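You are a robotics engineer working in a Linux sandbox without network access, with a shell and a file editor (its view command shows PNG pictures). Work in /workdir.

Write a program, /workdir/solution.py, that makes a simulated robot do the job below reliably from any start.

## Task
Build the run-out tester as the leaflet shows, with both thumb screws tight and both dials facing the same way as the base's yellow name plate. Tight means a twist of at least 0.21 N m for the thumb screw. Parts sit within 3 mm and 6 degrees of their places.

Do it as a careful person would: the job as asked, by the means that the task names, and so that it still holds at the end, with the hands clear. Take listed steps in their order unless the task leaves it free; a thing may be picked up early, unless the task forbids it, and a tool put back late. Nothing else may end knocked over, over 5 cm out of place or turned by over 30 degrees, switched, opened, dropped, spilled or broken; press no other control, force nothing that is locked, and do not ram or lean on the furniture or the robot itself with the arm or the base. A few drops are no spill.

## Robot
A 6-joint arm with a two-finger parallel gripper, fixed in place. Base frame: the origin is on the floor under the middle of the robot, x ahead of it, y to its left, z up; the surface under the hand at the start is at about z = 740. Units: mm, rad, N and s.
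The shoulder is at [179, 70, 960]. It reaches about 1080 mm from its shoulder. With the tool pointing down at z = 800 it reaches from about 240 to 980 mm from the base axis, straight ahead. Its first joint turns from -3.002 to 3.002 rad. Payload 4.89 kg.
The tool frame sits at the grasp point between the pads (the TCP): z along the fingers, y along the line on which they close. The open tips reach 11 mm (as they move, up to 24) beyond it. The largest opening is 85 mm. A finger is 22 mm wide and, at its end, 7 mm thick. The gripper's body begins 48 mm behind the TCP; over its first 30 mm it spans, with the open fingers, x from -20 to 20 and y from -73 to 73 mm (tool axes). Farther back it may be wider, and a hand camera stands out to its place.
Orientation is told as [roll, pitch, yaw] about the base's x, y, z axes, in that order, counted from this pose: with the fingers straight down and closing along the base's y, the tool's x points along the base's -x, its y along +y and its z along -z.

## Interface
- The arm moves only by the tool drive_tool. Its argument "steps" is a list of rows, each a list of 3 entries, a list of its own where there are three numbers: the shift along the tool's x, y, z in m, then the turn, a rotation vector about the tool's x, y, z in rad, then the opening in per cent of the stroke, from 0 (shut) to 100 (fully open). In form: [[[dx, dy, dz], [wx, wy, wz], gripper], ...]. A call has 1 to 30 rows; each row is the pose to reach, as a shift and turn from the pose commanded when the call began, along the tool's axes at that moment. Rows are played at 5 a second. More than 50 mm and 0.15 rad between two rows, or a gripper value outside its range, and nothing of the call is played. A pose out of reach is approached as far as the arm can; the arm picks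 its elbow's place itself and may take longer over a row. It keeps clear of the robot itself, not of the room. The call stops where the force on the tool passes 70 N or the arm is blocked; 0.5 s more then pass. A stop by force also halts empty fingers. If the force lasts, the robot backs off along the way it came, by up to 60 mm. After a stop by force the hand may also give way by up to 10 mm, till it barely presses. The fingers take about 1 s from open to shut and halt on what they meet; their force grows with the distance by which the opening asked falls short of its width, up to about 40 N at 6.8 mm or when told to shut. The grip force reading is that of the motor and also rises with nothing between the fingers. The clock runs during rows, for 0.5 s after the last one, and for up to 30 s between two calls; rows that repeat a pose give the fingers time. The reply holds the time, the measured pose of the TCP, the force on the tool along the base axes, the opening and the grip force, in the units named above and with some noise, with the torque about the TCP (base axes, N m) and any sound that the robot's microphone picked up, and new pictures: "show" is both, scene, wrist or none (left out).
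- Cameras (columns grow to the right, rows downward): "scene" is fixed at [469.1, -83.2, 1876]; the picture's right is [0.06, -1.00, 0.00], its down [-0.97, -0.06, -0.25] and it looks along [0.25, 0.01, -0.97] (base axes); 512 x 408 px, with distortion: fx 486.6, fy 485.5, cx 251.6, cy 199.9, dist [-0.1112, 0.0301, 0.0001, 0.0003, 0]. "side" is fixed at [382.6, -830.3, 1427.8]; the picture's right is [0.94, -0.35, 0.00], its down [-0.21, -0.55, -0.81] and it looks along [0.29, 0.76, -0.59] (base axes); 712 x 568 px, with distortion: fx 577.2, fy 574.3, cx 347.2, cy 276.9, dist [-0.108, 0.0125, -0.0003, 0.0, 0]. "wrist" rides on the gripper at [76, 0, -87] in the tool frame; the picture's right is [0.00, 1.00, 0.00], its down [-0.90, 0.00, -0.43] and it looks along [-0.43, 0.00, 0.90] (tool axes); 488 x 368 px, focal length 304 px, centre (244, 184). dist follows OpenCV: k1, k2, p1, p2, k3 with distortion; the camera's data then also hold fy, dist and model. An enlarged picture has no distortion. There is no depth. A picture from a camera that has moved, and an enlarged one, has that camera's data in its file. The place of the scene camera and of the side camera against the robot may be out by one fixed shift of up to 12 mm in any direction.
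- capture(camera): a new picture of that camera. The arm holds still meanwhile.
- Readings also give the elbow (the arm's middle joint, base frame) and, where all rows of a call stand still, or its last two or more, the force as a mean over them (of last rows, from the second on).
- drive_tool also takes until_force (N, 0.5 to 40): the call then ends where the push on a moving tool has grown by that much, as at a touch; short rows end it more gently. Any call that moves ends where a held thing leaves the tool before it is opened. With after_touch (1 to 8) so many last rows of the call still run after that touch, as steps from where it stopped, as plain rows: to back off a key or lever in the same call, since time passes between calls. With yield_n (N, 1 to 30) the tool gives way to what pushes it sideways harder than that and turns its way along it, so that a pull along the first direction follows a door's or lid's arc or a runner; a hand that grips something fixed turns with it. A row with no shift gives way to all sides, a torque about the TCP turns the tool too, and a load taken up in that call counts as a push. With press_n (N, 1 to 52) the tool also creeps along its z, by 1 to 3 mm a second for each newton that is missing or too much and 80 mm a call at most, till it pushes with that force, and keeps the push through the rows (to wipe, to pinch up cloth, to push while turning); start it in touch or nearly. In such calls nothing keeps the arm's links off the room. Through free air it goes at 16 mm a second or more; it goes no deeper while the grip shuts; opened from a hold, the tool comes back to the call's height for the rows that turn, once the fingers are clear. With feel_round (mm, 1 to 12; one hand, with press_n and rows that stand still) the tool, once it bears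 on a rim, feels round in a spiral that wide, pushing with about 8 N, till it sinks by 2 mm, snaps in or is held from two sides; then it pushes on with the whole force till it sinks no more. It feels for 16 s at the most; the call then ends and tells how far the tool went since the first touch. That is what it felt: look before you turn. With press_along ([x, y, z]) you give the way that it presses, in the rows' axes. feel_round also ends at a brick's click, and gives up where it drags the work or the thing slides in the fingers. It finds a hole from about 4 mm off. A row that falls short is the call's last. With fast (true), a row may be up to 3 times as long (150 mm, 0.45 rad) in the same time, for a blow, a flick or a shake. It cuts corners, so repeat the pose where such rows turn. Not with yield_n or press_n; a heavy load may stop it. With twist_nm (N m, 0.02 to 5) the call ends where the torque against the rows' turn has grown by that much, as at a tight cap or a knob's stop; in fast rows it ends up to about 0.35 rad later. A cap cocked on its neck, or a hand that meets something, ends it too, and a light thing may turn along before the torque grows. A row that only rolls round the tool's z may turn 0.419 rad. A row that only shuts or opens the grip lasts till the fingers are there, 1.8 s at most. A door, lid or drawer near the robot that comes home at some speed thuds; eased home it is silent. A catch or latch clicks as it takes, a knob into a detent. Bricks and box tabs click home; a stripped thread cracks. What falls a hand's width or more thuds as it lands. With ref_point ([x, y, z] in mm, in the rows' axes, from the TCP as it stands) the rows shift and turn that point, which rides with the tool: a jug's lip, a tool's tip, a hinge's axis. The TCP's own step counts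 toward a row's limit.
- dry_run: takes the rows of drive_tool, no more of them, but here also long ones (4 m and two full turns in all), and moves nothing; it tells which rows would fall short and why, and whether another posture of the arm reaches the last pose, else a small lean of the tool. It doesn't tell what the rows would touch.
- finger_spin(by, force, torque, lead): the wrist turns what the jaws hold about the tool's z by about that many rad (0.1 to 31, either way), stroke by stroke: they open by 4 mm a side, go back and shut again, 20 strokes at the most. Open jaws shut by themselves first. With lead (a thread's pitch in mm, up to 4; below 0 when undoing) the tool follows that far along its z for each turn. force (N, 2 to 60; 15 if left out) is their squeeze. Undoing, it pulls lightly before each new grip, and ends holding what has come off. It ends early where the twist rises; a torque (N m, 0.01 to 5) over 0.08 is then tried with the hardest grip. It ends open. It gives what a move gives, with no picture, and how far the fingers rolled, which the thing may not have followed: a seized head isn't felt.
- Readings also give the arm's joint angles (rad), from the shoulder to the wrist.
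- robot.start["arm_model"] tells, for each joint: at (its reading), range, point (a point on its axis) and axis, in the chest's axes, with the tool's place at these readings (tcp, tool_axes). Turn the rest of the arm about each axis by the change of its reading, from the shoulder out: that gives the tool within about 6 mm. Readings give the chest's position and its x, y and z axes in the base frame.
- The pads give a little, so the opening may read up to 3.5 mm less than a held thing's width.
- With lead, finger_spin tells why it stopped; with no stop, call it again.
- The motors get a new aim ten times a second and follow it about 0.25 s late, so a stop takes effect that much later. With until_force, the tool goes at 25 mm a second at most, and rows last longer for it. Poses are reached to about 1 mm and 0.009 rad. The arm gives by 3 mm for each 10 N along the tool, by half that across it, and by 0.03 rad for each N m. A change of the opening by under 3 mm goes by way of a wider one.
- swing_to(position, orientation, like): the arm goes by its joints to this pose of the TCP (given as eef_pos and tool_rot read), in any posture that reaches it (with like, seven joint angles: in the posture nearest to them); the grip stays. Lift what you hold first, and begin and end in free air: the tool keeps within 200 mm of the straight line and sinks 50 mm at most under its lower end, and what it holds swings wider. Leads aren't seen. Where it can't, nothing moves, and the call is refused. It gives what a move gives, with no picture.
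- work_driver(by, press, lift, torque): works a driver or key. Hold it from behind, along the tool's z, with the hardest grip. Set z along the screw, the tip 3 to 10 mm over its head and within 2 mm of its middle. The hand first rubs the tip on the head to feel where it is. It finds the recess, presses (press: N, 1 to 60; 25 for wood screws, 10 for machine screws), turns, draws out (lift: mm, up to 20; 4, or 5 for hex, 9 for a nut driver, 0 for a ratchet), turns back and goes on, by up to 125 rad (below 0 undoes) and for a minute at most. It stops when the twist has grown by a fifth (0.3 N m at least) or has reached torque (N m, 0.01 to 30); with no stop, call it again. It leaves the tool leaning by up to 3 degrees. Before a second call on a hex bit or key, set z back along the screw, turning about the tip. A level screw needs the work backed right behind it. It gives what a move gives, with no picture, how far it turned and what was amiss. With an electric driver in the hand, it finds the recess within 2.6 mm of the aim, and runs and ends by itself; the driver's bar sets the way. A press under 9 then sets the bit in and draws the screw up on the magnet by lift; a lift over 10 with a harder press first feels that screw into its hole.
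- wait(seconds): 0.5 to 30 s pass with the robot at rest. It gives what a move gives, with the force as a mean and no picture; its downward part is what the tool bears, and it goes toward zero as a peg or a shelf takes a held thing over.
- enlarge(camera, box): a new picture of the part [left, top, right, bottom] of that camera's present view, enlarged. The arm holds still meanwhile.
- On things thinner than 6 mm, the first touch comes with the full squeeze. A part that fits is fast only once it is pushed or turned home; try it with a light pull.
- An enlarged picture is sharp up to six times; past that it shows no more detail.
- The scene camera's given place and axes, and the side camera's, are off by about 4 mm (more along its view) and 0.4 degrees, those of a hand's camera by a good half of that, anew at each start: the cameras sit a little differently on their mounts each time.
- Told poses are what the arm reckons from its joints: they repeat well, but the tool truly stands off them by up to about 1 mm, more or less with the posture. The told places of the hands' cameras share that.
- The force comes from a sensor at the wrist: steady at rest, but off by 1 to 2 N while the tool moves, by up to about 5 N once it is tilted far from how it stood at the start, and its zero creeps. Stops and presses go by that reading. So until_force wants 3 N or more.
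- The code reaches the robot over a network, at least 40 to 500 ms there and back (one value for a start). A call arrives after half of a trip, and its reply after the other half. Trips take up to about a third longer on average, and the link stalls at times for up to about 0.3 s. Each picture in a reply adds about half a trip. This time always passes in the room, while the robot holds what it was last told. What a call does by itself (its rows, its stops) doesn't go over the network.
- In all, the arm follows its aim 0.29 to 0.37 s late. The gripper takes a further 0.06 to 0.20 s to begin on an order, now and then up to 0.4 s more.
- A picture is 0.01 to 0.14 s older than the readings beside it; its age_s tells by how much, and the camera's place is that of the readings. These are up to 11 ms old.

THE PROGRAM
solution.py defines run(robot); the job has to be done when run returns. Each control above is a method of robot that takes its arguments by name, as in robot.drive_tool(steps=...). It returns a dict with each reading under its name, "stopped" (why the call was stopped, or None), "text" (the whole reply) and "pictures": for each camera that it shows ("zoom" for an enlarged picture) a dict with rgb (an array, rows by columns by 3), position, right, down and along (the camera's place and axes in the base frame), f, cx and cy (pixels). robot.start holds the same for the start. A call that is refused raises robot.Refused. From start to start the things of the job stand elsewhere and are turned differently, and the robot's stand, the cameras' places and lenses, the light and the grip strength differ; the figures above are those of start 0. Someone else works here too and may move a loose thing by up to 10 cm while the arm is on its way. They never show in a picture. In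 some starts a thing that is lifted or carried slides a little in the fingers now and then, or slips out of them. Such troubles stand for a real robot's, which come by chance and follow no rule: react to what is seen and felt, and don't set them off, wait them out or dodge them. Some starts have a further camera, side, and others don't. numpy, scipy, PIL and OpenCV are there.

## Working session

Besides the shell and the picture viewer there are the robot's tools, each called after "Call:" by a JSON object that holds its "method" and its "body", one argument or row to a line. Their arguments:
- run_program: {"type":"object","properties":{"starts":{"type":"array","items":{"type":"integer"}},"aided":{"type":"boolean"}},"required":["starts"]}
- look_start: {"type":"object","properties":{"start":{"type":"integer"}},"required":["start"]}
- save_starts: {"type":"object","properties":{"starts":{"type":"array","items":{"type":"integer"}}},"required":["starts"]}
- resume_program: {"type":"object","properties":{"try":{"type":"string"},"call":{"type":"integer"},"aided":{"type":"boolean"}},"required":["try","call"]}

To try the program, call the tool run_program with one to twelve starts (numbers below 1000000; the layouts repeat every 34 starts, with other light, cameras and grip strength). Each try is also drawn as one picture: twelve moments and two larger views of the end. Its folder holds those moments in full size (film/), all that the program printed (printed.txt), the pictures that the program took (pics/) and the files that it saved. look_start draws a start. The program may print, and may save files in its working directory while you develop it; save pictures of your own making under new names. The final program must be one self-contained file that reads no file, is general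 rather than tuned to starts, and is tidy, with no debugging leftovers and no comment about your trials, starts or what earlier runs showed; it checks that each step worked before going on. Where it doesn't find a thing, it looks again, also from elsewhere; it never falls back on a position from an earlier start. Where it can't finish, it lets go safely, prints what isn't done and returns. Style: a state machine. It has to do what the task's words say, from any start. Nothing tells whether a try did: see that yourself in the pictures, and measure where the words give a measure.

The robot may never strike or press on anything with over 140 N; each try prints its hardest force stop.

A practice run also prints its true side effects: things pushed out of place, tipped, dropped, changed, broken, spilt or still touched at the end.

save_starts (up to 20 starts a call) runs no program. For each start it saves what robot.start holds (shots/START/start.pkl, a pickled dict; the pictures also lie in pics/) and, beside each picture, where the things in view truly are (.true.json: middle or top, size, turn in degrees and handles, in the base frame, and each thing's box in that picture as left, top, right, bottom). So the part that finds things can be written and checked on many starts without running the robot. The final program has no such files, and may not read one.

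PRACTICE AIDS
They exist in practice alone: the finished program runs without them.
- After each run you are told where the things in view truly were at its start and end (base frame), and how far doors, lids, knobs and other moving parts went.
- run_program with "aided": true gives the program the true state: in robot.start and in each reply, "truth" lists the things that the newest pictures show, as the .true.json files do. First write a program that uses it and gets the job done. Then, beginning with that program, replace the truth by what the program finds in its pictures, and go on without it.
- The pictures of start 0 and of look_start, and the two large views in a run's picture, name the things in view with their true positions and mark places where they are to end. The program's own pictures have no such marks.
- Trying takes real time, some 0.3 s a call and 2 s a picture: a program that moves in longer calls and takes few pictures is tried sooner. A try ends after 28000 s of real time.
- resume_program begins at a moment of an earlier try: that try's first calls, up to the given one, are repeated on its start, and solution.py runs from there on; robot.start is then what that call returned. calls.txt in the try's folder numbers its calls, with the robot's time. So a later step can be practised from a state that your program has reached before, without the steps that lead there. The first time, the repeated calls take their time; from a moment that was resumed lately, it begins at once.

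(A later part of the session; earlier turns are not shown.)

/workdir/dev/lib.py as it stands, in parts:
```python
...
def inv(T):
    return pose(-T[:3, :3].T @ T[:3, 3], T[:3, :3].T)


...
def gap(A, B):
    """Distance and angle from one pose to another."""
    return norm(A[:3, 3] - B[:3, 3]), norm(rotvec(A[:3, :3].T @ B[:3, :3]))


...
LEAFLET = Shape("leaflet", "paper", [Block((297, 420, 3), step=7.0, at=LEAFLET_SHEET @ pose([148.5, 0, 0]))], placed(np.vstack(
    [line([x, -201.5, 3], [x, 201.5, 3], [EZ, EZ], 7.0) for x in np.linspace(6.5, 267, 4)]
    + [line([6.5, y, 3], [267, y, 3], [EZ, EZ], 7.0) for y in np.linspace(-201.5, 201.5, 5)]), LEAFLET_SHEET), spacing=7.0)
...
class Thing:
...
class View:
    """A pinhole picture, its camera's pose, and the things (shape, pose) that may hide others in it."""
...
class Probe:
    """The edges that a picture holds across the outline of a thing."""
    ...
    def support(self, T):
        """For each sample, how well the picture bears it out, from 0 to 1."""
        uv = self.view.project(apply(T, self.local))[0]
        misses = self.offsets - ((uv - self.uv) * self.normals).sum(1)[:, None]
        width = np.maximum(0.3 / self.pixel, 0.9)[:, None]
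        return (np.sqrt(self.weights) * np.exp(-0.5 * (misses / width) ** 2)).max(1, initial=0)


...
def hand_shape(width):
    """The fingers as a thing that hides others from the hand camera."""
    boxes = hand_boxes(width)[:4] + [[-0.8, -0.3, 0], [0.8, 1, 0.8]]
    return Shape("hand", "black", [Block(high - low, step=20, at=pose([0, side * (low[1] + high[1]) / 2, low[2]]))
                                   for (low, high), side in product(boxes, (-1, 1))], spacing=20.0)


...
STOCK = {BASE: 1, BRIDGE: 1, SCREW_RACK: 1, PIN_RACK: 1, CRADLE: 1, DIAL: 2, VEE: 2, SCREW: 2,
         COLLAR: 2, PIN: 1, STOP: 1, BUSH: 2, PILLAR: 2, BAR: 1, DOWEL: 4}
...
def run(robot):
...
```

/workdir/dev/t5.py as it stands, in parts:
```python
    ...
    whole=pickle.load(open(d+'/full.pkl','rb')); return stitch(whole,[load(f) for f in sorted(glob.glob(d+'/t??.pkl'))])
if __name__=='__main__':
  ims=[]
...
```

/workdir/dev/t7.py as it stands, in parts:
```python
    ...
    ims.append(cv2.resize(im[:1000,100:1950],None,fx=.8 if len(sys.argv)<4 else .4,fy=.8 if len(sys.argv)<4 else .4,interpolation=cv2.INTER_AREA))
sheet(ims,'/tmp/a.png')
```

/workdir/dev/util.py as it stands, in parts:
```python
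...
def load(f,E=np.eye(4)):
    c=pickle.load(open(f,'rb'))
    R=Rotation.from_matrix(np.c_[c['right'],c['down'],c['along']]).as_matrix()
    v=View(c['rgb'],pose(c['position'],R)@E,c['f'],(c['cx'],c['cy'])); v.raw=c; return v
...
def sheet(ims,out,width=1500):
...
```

```bash
cd /workdir; for n in 3 0 5 8; do python3 dev/brief.py 009_start$n | cut -c1-230 | awk 'NR==1||NR>5' | head -9; done; python3 dev/brief.py 009_start8 | cut -c1-230 | sed -n 3,5p; grep -h "fit look vee\|find vee" runs/009_start3/log.txt | head -8 | cut -c1-150
```

```text
##### 009_start3
look 3:dowel dowel #92 r287 f0.80 l0.72 cost1.42 t0 p0.65(-0.4,-0.0) c0.53 hand0.68(0.3,-0.2,0.2;0.1) a0.63(0.1,-0.1) INS z798.1 F(0.6,0.3,1.0) z797.7 F(-2.4,1.2,13.4) chk0.79 z769.6
look 4:vee block vee block #111 r331 f0.65 l0.58 !!no grasp
look 4:vee block bridge aside #113 r337 f0.76 l0.74 cost0.17 t0 ASIDE p0.63(0.1,0.6) hand0.64(0.8,0.0,2.9;-0.2) PUT
look 4:vee block vee block #128 r376 f0.71 l0.58 !!no grasp
look 4:vee block orange pin aside #130 r382 f0.75 l0.75 cost0.30 t15 ASIDE p0.66(-1.4,0.8) hand0.73(-1.2,0.1,2.4;-0.6) PUT
look 4:vee block vee block #148 r416 f0.65 l0.58 !!no grasp
look 4:vee block pillar aside #150 r421 f0.79 l0.64 cost0.00 t0 ASIDE p0.63(0.2,-0.1) hand0.71(-0.1,0.1,0.2;0.4) PUT
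look 4:vee block vee block #165 r446 f0.68 l0.60 !!no grasp
##### 009_start0
look 3:dowel dowel #83 r255 f0.71 l0.65 cost1.95 t15 p0.70(0.0,0.5) c0.55 hand0.70(0.3,0.1,0.2;0.4) a0.69(-0.2,-0.2) INS z800.0 F(0.1,0.1,0.9) z799.6 F(-1.8,0.7,14.3) chk0.78 z769.9
look 4:vee block vee block #102 r307 f0.76 l0.76 cost3.61 t60 ASIDE p0.66(-1.0,0.1) {['the forearm leant on something, up to 46 N', 'hardest press of base, trunk or arm so far: 46 N']} {['the forearm leant on something, up to 25 N
look 4:vee block vee block #119 r347 {['hardest press of base, trunk or arm so far: 46 N']} f0.84 l0.81 cost2.34 t37 {['hardest press of base, trunk or arm so far: 46 N']} p0.71(0.1,-0.1) {['hardest press of base, trunk or arm so 
look 5:vee block vee block #139 r393 {['hardest press of base, trunk or arm so far: 46 N']} f0.74 l0.73 cost4.06 t38 ASIDE {['hardest press of base, trunk or arm so far: 46 N']} p0.72(0.0,0.2) {['hardest press of base, trunk or ar
look 5:vee block vee block #154 r427 {['hardest press of base, trunk or arm so far: 46 N']} f0.85 l0.84 cost2.52 t37 {['hardest press of base, trunk or arm so far: 46 N']} p0.89(0.0,-0.1) {['hardest press of base, trunk or arm so 
look 6:end stop end stop #173 r479 {['hardest press of base, trunk or arm so far: 46 N']} f0.87 l0.86 cost0.09 t0 {['hardest press of base, trunk or arm so far: 46 N']} p0.64(0.2,-0.5) {['hardest press of base, trunk or arm so far
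look 7:test bar test bar #192 r531 {['hardest press of base, trunk or arm so far: 46 N']} f0.69 l0.53 {['hardest press of base, trunk or arm so far: 46 N']} l0.46 lean0.56 !!no grasp
look 7:test bar bridge aside #196 r550 {['hardest press of base, trunk or arm so far: 46 N']} f0.78 l0.76 {['hardest press of base, trunk or arm so far: 46 N']} l0.71 lean0.72 cost0.13 t0 ASIDE {['hardest press of base, trunk or a
##### 009_start5
look 3:dowel dowel #93 r278 f0.74 l0.74 cost1.42 t0 p0.73(-0.6,-0.9) c0.54 hand0.65(0.4,0.1,0.1;-0.8) a0.71(-0.2,-0.2) INS z798.0 F(0.2,0.0,0.8) z795.2 F(-3.1,2.0,12.8) chk0.77 z767.4
look 4:vee block vee block #112 r324 f0.64 l0.68 cost0.02 t0 p0.56(-0.3,-0.1) c0.64 hand0.72(-1.1,0.0,2.1;-0.0) a0.70(0.2,-0.2) INS z802.3 F(0.9,0.7,-2.5) z802.2 F(-2.8,1.5,11.3) chk0.71 z780.8
look 5:vee block vee block #131 r379 f0.57 l0.61 cost0.10 t0 p0.53(-0.1,-0.1) c0.58 hand0.72(-1.4,0.0,1.1;0.1) a0.70(0.3,0.1) INS z801.5 F(0.5,0.5,-1.1) z801.4 F(-2.1,2.3,10.4) chk0.72 z781.3
look 6:end stop end stop #150 r435 f0.73 l0.68 cost0.07 t0 p0.70(-0.9,0.8) c0.50 hand0.65(0.3,-0.2,0.4;-0.7) a0.50(0.2,-0.1) INS z817.4 F(1.1,0.9,0.6) z817.2 F(-3.0,2.3,15.8) chk0.82 z781.8
look 7:test bar test bar #169 r489 f0.78 l0.75 l0.71 lean0.74 cost6.02 t7 p0.71(-0.9,1.3) !!the fingers met something
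look 7:test bar test bar #178 r514 f0.77 l0.71 l0.72 lean0.74 cost6.09 t7 p0.71(-0.4,1.4) !!the fingers met something
look 7:test bar test bar #187 r542 f0.77 l0.72 l0.73 lean0.74 cost6.03 t7 p0.71(-0.4,1.4) !!the fingers met something
look 7:test bar test bar #196 r569 f0.76 l0.71 l0.71 lean0.73 cost6.05 t7 p0.68(-0.3,1.2) !!the fingers met something
##### 009_start8
look 1:dowel dowel aside #56 r177 f0.71 l0.75 l0.54 lean0.65 !!no grasp
look 1:dowel bridge aside #60 r188 f0.66 l0.61 l0.56 lean0.64 !!no grasp
look 1:dowel dowel aside #64 r201 f0.73 l0.74 l0.54 lean0.66 !!no grasp
look 1:dowel bridge aside #68 r215 f0.65 l0.62 l0.57 lean0.68 !!no grasp
look 1:dowel dowel aside #72 r228 f0.72 l0.75 l0.55 lean0.67 !!no grasp
look 1:dowel bridge aside #76 r239 f0.66 l0.61 l0.56 lean0.66 !!no grasp
look 1:dowel dowel aside #80 r252 f0.75 l0.76 l0.53 lean0.65 !!no grasp
look 1:dowel bridge aside #84 r265 f0.66 l0.61 l0.55 lean0.64 !!no grasp
look 0:dowel dowel #29 r110 f0.76 l0.71 cost1.42 t0 p0.79(-2.2,-0.9) c0.45 hand0.69(0.8,0.1,-0.1;-1.2) a0.45(-0.3,0.7) INS z798.1 F(-0.1,-0.7,1.1) z797.9 F(-3.7,-0.5,14.9) chk0.75 z768.9
look 1:dowel dowel #48 r157 f0.76 l0.77 l0.61 lean0.70 !!no grasp
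look 1:dowel bridge aside #52 r166 f0.64 l0.61 l0.55 lean0.64 !!no grasp
   find vee block 0.72 [784.85 189.98 757.  ] z [-0. -0. -1.]
   find vee block 0.67 [548.41 219.05 757.  ] z [0. 0. 1.]
   find vee block 0.65 [784.72 190.27 757.  ] z [ 0.  0. -1.]
   fit look vee block score 0.58 n 84 moved [-0.01 -0.   -0.  ] rot [ 0.   -0.    0.04] at [784.71 190.27 757.  ]
   find vee block 0.71 [784.8  190.08 757.  ] z [-0.  0. -1.]
   fit look vee block score 0.58 n 84 moved [-0.03 -0.01 -0.  ] rot [0.   0.   0.08] at [784.77 190.07 757.  ]
   find vee block 0.65 [784.7  190.13 757.  ] z [ 0. -0. -1.]
   fit look vee block score 0.58 n 84 moved [-0.01 -0.   -0.  ] rot [ 0.   -0.    0.04] at [784.68 190.13 757.  ]
```

```bash
cd /workdir; cat > dev/show.py <<'E'
"""show.py run tag... : saved views with the last fit drawn on them"""
from util import *
SH={s.name:s for s in [*STOCK,LEAFLET]}
def view(run,tag):
    d=pickle.load(open(f'/workdir/runs/{run}/views/{tag}.pkl','rb')); rgb=cv2.imread(f'/workdir/runs/{run}/views/{tag}.png')[...,::-1].copy()
    v=View(rgb,d['T'],d['f'],d['centre'])
    if d.get('scene'):
        v.rgb=rgb.astype(np.float32)
        if d['error'] is not None: v.T=d['error']@v.T
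    else: v.screens=[(hand_shape(round(d['width']+1.5*(d['opening']<d['width']-3))),d['tool'])]
    v.d=d; v.things=[Thing(SH[n],T,b) for n,T,b,_ in d.get('things',[])]; v.part=next((t for t,x in zip(v.things,d.get('things',[])) if x[3]),None)
    return v
def drawn(run,tag,plain=False):
    v=view(run,tag); im=np.clip(v.rgb,0,255).astype(np.uint8); best={}
    im=(255*(im/255.)**0.75).astype(np.uint8)
    for name,T,score,views,who in pickle.load(open(f'/workdir/runs/{run}/fits.pkl','rb')):
        for t,VT in views:
            if t==tag and (name not in best or score>best[name][0] or who not in('check','leaning')): best[name]=(score,T,VT)
    for name,(score,T,VT) in ({} if plain else best).items():
        w=View(v.rgb,VT,v.f,v.centre,[(s,inv(v.T@inv(VT))@P) for s,P in v.screens] if gap(VT,v.T)[0]>50 else v.screens)
        p=Probe(w,SH[name],T,1)
        for (a,b),k in zip(p.uv,p.support(T)): cv2.circle(im,(int(a*8-4),int(b*8-4)),8,(0,255,0) if k>.4 else (255,0,255),-1,cv2.LINE_AA,3)
    cv2.putText(im,run[4:]+' '+tag+' '+' '.join('%.2f'%b[0] for b in best.values()),(3,14),0,.5,(255,255,0),1)
    return im
if __name__=='__main__':
    ims=[]
    for a in sys.argv[1:]:
        if '_start' in a: run=a
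        else: ims.append(drawn(run,'p%03d'%int(a.strip('p')),a.endswith('p')))
    sheet(ims,'/tmp/a.png',1480)
E
for n in 3 0 5 8; do echo $n; grep -n "photo\|== look\|setback" runs/009_start$n/log.txt | awk '/setback/{print prev2, prev; c++; if(c>1) exit} {prev2=prev; prev=$0}' | cut -c1-140; done; tail -4 runs/009_start0/log.txt | cut -c1-200
```

```text
3
196:== look 4:vee block vee block  call 111 real 331 198:   photo p028 #113 f 662
230:== look 4:vee block vee block  call 128 real 376 232:   photo p032 #130 f 660
0
368:   photo p049 #194 f 400 372:   photo p050 #196 f 476
5
315:   photo p044 #173 f 523 322:   photo p045 #175 f 377
334:   photo p047 #182 f 472 341:   photo p048 #184 f 378
8
83:   photo p013 #50 f 1053 87:   photo p014 #52 f 1178
94:   photo p015 #54 f 304 98:   photo p016 #56 f 352
   #222 drive 23  t551 [764.8, 30.7, 923.2] F [-0.1, 0.5, -1.7] w 12.10  ['hardest press of base, trunk or arm so far: 46 N']
   #223 drive 10  t554 [747.8, 14.1, 885.0] F [-0.2, 0.0, -1.8] w 12.10  ['hardest press of base, trunk or arm so far: 46 N']
   photo p057 #224 f 304
   fit carry tester base score 0.29 n 298 moved [-0.17 -0.52 -0.  ] rot [ 0.   -0.   -0.18] at [747.72  14.7  754.21]
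```

```bash
cd /workdir && wc -l src/*.py dev/*.py && ls runs | tail -20
```

```text
    99 src/a_head.py
   218 src/b_shapes.py
   187 src/c_vision.py
   342 src/d_survey.py
   175 src/e_arm.py
   299 src/f_plan.py
   412 src/g_job.py
    35 dev/brief.py
     6 dev/build.py
   103 dev/hooks.py
  1732 dev/lib.py
    12 dev/mont.py
    13 dev/mos0.py
    36 dev/refine.py
    30 dev/show.py
    18 dev/t1.py
    12 dev/t2.py
    47 dev/t3.py
    18 dev/t4.py
    13 dev/t5.py
    11 dev/t6.py
    23 dev/t7.py
    28 dev/util.py
    55 dev/xlib.py
  3924 total
002_start0
003_start0
004_start0
005_start1
005_start18
005_start2
005_start3
005_start6
005_start9
006_start2
007_start2
007_start4
008_start3
009_start0
009_start3
009_start5
009_start8
```

```bash
cd /workdir && cat src/a_head.py src/b_shapes.py
```

```text
"""Builds the run-out tester of the leaflet.

The scene camera maps the table. The hand camera, calibrated on the base, then
measures each part on the table, in the fingers and in its seat by fitting the
edges of its model. Grasps and paths are chosen with a model of arm and hand.
Lengths are in mm, angles in rad, and poses are 4 x 4 matrices.
"""
from dataclasses import dataclass
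from functools import cached_property, lru_cache
from itertools import product

import cv2
import numpy as np
from scipy.spatial import cKDTree
from scipy.spatial.transform import Rotation

# ---------------------------------------------------------------- geometry

EX, EY, EZ = np.eye(3)
DEG = np.pi / 180


def pose(p=(0, 0, 0), R=np.eye(3)):
    T = np.eye(4)
    T[:3, :3], T[:3, 3] = R, p
    return T


def rot(vector):
    return Rotation.from_rotvec(vector).as_matrix()


def rotvec(R):
    return Rotation.from_matrix(R).as_rotvec()


def turn(vector):
    return pose(R=rot(vector))


def inv(T):
    return pose(-T[:3, :3].T @ T[:3, 3], T[:3, :3].T)


def apply(T, points):
    return np.asarray(points, float) @ T[:3, :3].T + T[:3, 3]


def unit(v):
    return v / np.maximum(np.linalg.norm(v, axis=-1, keepdims=True), 1e-9)


def norm(v):
    return np.linalg.norm(v, axis=-1)


def heading(angle):
    return np.array([np.cos(angle), np.sin(angle), 0.0])


def azimuth(v):
    return np.arctan2(v[1], v[0])


def angle_between(a, b):
    return np.arctan2(norm(np.cross(a, b)), np.dot(a, b))


def align(a, b):
    """The least rotation that takes direction a to direction b."""
    axis = np.cross(a, b)
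    if norm(axis) < 1e-9:
        axis = np.cross(a, EX if abs(a[0]) < 0.9 else EY)
    return rot(unit(axis) * angle_between(a, b))


def turned_about(T, centre, R):
    return pose(centre + R @ (T[:3, 3] - centre), R @ T[:3, :3])


def shifted(T, by):
    return pose(T[:3, 3] + by, T[:3, :3])


def between(A, B, share):
    """The pose at that share of the straight way from A to B."""
    R = A[:3, :3] @ rot(share * rotvec(A[:3, :3].T @ B[:3, :3]))
    return pose(A[:3, 3] + share * (B[:3, 3] - A[:3, 3]), R)


def gap(A, B):
    """Distance and angle from one pose to another."""
    return norm(A[:3, 3] - B[:3, 3]), norm(rotvec(A[:3, :3].T @ B[:3, :3]))


def spaced(a, b, step):
    """Evenly spaced values from a to b, no more than step apart."""
    a, b = np.asarray(a, float), np.asarray(b, float)
    return np.linspace(a, b, int(np.ceil(np.linalg.norm(b - a) / step)) + 1)


# ---------------------------------------------------------------- shapes
# An edge sample is a row: point, tangent and the normals of its two faces.

def ring(centre, radius, normals, step):
    """Edge samples of a level circle; its normals are given as (outward, up)."""
    count = max(12, int(2 * np.pi * radius / step))
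    a = np.arange(count) * 2 * np.pi / count
    out = np.c_[np.cos(a), np.sin(a), 0 * a]
    return np.hstack([centre + radius * out, np.cross(EZ, out)] + [out * r + EZ * z for r, z in normals])


def line(a, b, normals, step):
    a, b = np.asarray(a, float), np.asarray(b, float)
    count = max(2, int(norm(b - a) / step))
    points = a + np.outer((np.arange(count) + 0.5) / count, b - a)
    return np.hstack([points, np.tile(np.concatenate([unit(b - a), *normals]), (count, 1))])


def placed(edges, T):
    return (edges.reshape(-1, 4, 3) @ T[:3, :3].T).reshape(-1, 12) + np.r_[T[:3, 3], np.zeros(9)]


class Turned:
    """A solid of revolution about z; its outline (r, z) runs out, up and in again."""

    def __init__(self, outline, at=np.eye(4), step=1.5):
        self.outline, self.at, self.step = np.array(outline, float), at, step
        r, z = self.outline.T
        top = np.argmax(z) + 1
        self.heights, self.radii = z[:top] + 1e-6 * np.arange(top), r[:top]
        self.bore = r.min()
        d = unit(np.roll(self.outline, -1, 0) - self.outline)
        self.normals = np.c_[d[:, 1], -d[:, 0]]
        self.creases = np.vstack([ring(z[i] * EZ, r[i], self.normals[[i - 1, i]], step)
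                                  for i in range(len(r)) if r[i] > 0 and abs(d[i] @ d[i - 1]) < 0.95])
        self.walls = [(r[i], z[i], z[i + 1]) for i in range(top - 1)
                      if abs(r[i] - r[i + 1]) < 0.01 and z[i + 1] - z[i] > 2.5]
        self.hulls = [np.vstack([ring(z[k] * EZ, r[k], [], 4.0)[:, :3] for k in (i, i + 1)])
                      for i in range(top - 1) if z[i + 1] > z[i]]

    def edges(self, eye):
        rows, far = [self.creases], np.hypot(eye[0], eye[1])
        for r, low, high in self.walls:
            for side in (-1, 1) if far > r else ():
                rim = r * heading(azimuth(eye) + side * np.arccos(r / far))
                rows.append(line(rim + low * EZ, rim + high * EZ, [unit(eye - rim)] * 2, self.step * 0.7))
        return np.vstack(rows)

    def inside(self, p, grow):
        r, z = np.hypot(p[..., 0], p[..., 1]), p[..., 2]
        reach = np.interp(z, self.heights, self.radii)
        if grow > 0:
            reach = np.max([np.interp(z + d, self.heights, self.radii) for d in (-grow, 0, grow)], 0)
        return ((z > self.heights[0] - grow) & (z < self.heights[-1] + grow) & (r < reach + grow)
                & ((r > self.bore - grow) | (self.bore == 0)))

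    def skin(self, step):
        """Points all over the outside, with their normals."""
        rows = []
        for a, b, n in zip(self.outline, self.outline[1:], self.normals):
            rows += [ring(z * EZ, r, [n], step) for r, z in spaced(a, b, step) if r > 0]
        return np.vstack(rows)[:, [0, 1, 2, 6, 7, 8]]


class Block:
    """A box on its foot, with holes (x, y, radius, chamfer) from the top and a bevel or a notch along x."""

    def __init__(self, size, holes=(), bevel=0.0, notch=0.0, at=np.eye(4), step=3.0):
        self.size, self.holes, self.notch, self.at = np.array(size, float), holes, notch, at
        a, b, h = size[0] / 2, size[1] / 2, size[2]
        rows = []
        for s, t in product((-1, 1), (-1, 1)):
            corner, inset = np.array([s * a, t * b, 0]), bevel * np.array([s, t, 0])
            x_mid, y_mid = corner * [0, 1, 0], corner * [1, 0, 0]
            top, shoulder, dip = h * EZ, (h - bevel) * EZ, t * notch * EY
            rows += [line(corner, x_mid, [t * EY, -EZ], step), line(corner, y_mid, [s * EX, -EZ], step),
                     line(corner + shoulder, x_mid + shoulder, [t * EY, EZ], step),
                     line(corner + shoulder, y_mid + shoulder + dip, [s * EX, EZ], step),
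                     line(corner, corner + shoulder, [s * EX, t * EY], step)]
            if bevel:
                rows += [line(corner - inset + top, (corner - inset) * way + top, [EZ, EZ], step) for way in (EX, EY)]
            if notch:
                rows += [line(y_mid + top + dip, y_mid + top - notch * EZ, [s * EX, unit(EZ - t * EY)], step),
                         line(y_mid + top + dip, top + dip, [EZ, unit(EZ - t * EY)], step)]
        if notch:
            rows.append(line([-a, 0, h - notch], [a, 0, h - notch], [unit(EZ + EY), unit(EZ - EY)], step))
        for x, y, r, chamfer in holes:
            rows.append(ring([x, y, h], r + chamfer, [(0, 1), (0, 1)], 1.5))
            if chamfer:
                rows.append(ring([x, y, h - chamfer], r, [(-0.7, 0.7), (-0.7, 0.7)], 1.5))
        self.creases = np.vstack(rows)
        self.hulls = [np.array(list(product((-a, a), (-b, b), (0, h))))]

    def edges(self, eye):
        return self.creases

    def inside(self, p, grow):
        x, y, z = np.moveaxis(p, -1, 0)
        roof = self.size[2] - np.clip(self.notch - abs(y), 0, None)
        within = (abs(x) < self.size[0] / 2 + grow) & (abs(y) < self.size[1] / 2 + grow) & (z > -grow) & (z < roof + grow)
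        for a, b, r, chamfer in self.holes:
            within &= np.hypot(x - a, y - b) > r + np.clip(z - self.size[2] + chamfer, 0, None) - grow
        return within

    def skin(self, step):
        """Points all over the outside, with their normals."""
        low = -self.size * [0.5, 0.5, 0]
        high = low + self.size
        grid = np.array(list(product(*(spaced(a, b, step) for a, b in zip(low, high)))))
        normals = np.isclose(grid, high) * 1.0 - np.isclose(grid, low)
        return np.c_[grid, unit(normals)][normals.any(1) & self.inside(grid, 0.01)]


class Shape:
    """The model of a thing. For a part, z is up as it is built in and the origin is at its foot.

    marks are edges drawn on it, and painted tells which of its points have its colour.
    """

    def __init__(self, name, colour, solids, marks=None, painted=None, spacing=3.0):
        self.name, self.colour, self.solids, self.marks = name, colour, solids, marks
        self.round = len(solids) == 1 and isinstance(solids[0], Turned)
        skins = [(s.at, s.skin(spacing)) for s in solids]
        self.points = np.vstack([apply(T, k[:, :3]) for T, k in skins])
        self.normals = np.vstack([k[:, 3:] @ T[:3, :3].T for T, k in skins])
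        self.painted = painted(self.points) if painted else np.ones(len(self.points), bool)
        self.low, self.high = self.points.min(0), self.points.max(0)
        self.middle = (self.low + self.high) / 2
        self.radius = norm(self.points - self.middle).max()

    def inside(self, p, grow=-0.25):
        within = np.all((p > self.low - 0.5 - grow) & (p < self.high + 0.5 + grow), -1)
        q = p[within]
        within[within] = np.any([s.inside(apply(inv(s.at), q), grow) for s in self.solids], 0)
        return within

    def hulls(self, T):
        return [apply(T @ s.at, points) for s in self.solids for points in s.hulls]

    def edges(self, eye):
        """Points and tangents of the edges that face an eye, all in the shape's own frame."""
        rows = [] if self.marks is None else [self.marks]
        for s in self.solids:
            rows.append(placed(s.edges(apply(inv(s.at), eye)), s.at))
        e = np.vstack(rows)
        sight = unit(eye - e[:, :3])
        facing = np.maximum((sight * e[:, 6:9]).sum(1), (sight * e[:, 9:]).sum(1)) > 0.05
        return e[facing, :3], e[facing, 3:6]


def rod(radius, length, chamfer):
    r, c = radius, chamfer
    return [(0, 0), (r - c, 0), (r, c), (r, length - c), (r - c, length), (0, length)]


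BASE_TOP, SOCKET_DEPTH = 27.0, 6.0
DOWEL_HOLES = [(x, y) for x in (-66, 66) for y in (20, -20)]
STOP_X, PILLAR_X, BUSH_X = -97.0, 132.0, 38.0
DIAL_CENTRE = 70.0
DIAL_FACE = pose([0, 0, DIAL_CENTRE], rot(90 * DEG * EX))
LEAFLET_SHEET = turn(-60 * DEG * EY)
FLAT = [(0, 1), (0, 1)]

BASE = Shape("tester base", "slate", [Block(
    (320, 100, BASE_TOP), [(x, y, 6.3, 1.0) for x, y in DOWEL_HOLES + [(STOP_X, 0)]]
    + [(x, 0, 13.3, 1.0) for x in (-PILLAR_X, PILLAR_X)], bevel=1.2, step=6.0)],
    np.vstack([ring([x, 0, BASE_TOP - SOCKET_DEPTH], 4.3, FLAT, 1.5) for x in (-PILLAR_X, PILLAR_X)]))
BRIDGE = Shape("bridge", "blue", [Block(
    (296, 29.6, 12), [(0, 0, 5.5, 1.0)] + [(x, 0, 7.5, 1.0) for x in (-BUSH_X, BUSH_X)]
    + [(x, 0, 8.0, 1.0) for x in (-PILLAR_X, PILLAR_X)], step=4.0)])
VEE = Shape("vee block", "black", [Block((24, 62, 34), [(0, y, 6.55, 1.0) for y in (-20, 20)], notch=10, step=2.0)])
DOWEL = Shape("dowel", "steel", [Turned(rod(6, 32, 1.5), step=1.2)])
BAR = Shape("test bar", "steel", [Turned(rod(6, 176, 1.0), step=1.5)])
STOP = Shape("end stop", "brass", [Turned([(0, 0), (4.5, 0), (6, 1.5), (6, 14), (8, 14), (8, 57), (7, 58), (0, 58)])])
PILLAR = Shape("pillar", "steel", [Turned(
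    [(4.5, 0), (11.5, 0), (13, 1.5), (13, 64.5), (12.5, 65), (7.5, 65), (7.5, 71.5), (6, 73), (5.3, 73), (4.5, 72.2)])])
COLLAR = Shape("collar", "red", [Turned(
    [(4.5, 0), (6.7, 0), (7.5, 0.8), (7.5, 3), (12.3, 3), (13, 3.7), (13, 12.3), (12.3, 13), (5.7, 13), (4.5, 11.8)])])
BUSH = Shape("bush", "brass", [Turned(
    [(4.2, 0), (6, 0), (7, 1), (7, 11), (10, 11), (10, 19.3), (9.3, 20), (5.45, 20), (4.2, 18.75)])])
PIN = Shape("orange pin", "orange", [Turned(
    [(0, 0), (3.8, 0), (5, 1.2), (5, 36), (10, 36), (10, 56), (8, 58), (0, 58)])], painted=lambda p: p[:, 2] > 36)
SCREW = Shape("thumb screw", "black", [Turned(
    [(0, 0), (3, 0), (4, 1), (4, 96), (9, 96), (9, 100), (13.3, 100), (14.8, 101.5), (14.8, 114.5), (13.3, 116), (0, 116)])],
    painted=lambda p: p[:, 2] > 96)
DIAL = Shape("dial", "white", [
    Turned([(0, 0), (1, 0), (2, 1.2), (2, 20), (3.2, 20), (4, 20.8), (4, 42), (7, 42), (7, 48), (0, 48)]),
    Turned([(0, -7.5), (23.5, -7.5), (23.5, 4), (25, 4), (25, 9), (24, 10), (0, 10)], DIAL_FACE),
    Turned([(0, 0), (3.5, 0), (3.5, 9), (0, 9)], pose([0, 0, DIAL_CENTRE + 23]))],
    placed(ring([0, 0, 10], 22.5, FLAT, 1.5), DIAL_FACE),
    painted=lambda p: (p[:, 1] < -9.9) & (np.hypot(p[:, 0], p[:, 2] - DIAL_CENTRE) < 21))

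SCREW_RACK = Shape("screw rack", "white", [Block((230, 60, 45), [(x, 0, 4.8, 0) for x in (-79, -26, 28, 93)], step=5.0)])
PIN_RACK = Shape("pin rack", "white", [Block(
    (176, 84, 22), [(x, 23, 6.5, 0) for x in (-69, -23, 23, 69)] + [(x, -23, 5.7, 0) for x in (-40, 40)], step=5.0)])
CRADLE = Shape("cradle", "wood", [Block((130, 32, 7))] + [
    Block((12, 32, 21), notch=7, at=pose([x, 0, 0]), step=2.5) for x in (-59, 59)])
LEAFLET = Shape("leaflet", "paper", [Block((297, 420, 3), step=7.0, at=LEAFLET_SHEET @ pose([148.5, 0, 0]))], placed(np.vstack(
    [line([x, -201.5, 3], [x, 201.5, 3], [EZ, EZ], 7.0) for x in np.linspace(6.5, 267, 4)]
    + [line([6.5, y, 3], [267, y, 3], [EZ, EZ], 7.0) for y in np.linspace(-201.5, 201.5, 5)]), LEAFLET_SHEET), spacing=7.0)
NAME_PLATE = np.array(list(product((-26, 26), (-52, -28), (8, BASE_TOP))))


@dataclass(eq=False)
class Thing:
    shape: Shape
    T: np.ndarray
    built: bool = False

    @property
    def middle(self):
        return apply(self.T, self.shape.middle)

    @property
    def points(self):
        return apply(self.T, self.shape.points)
```

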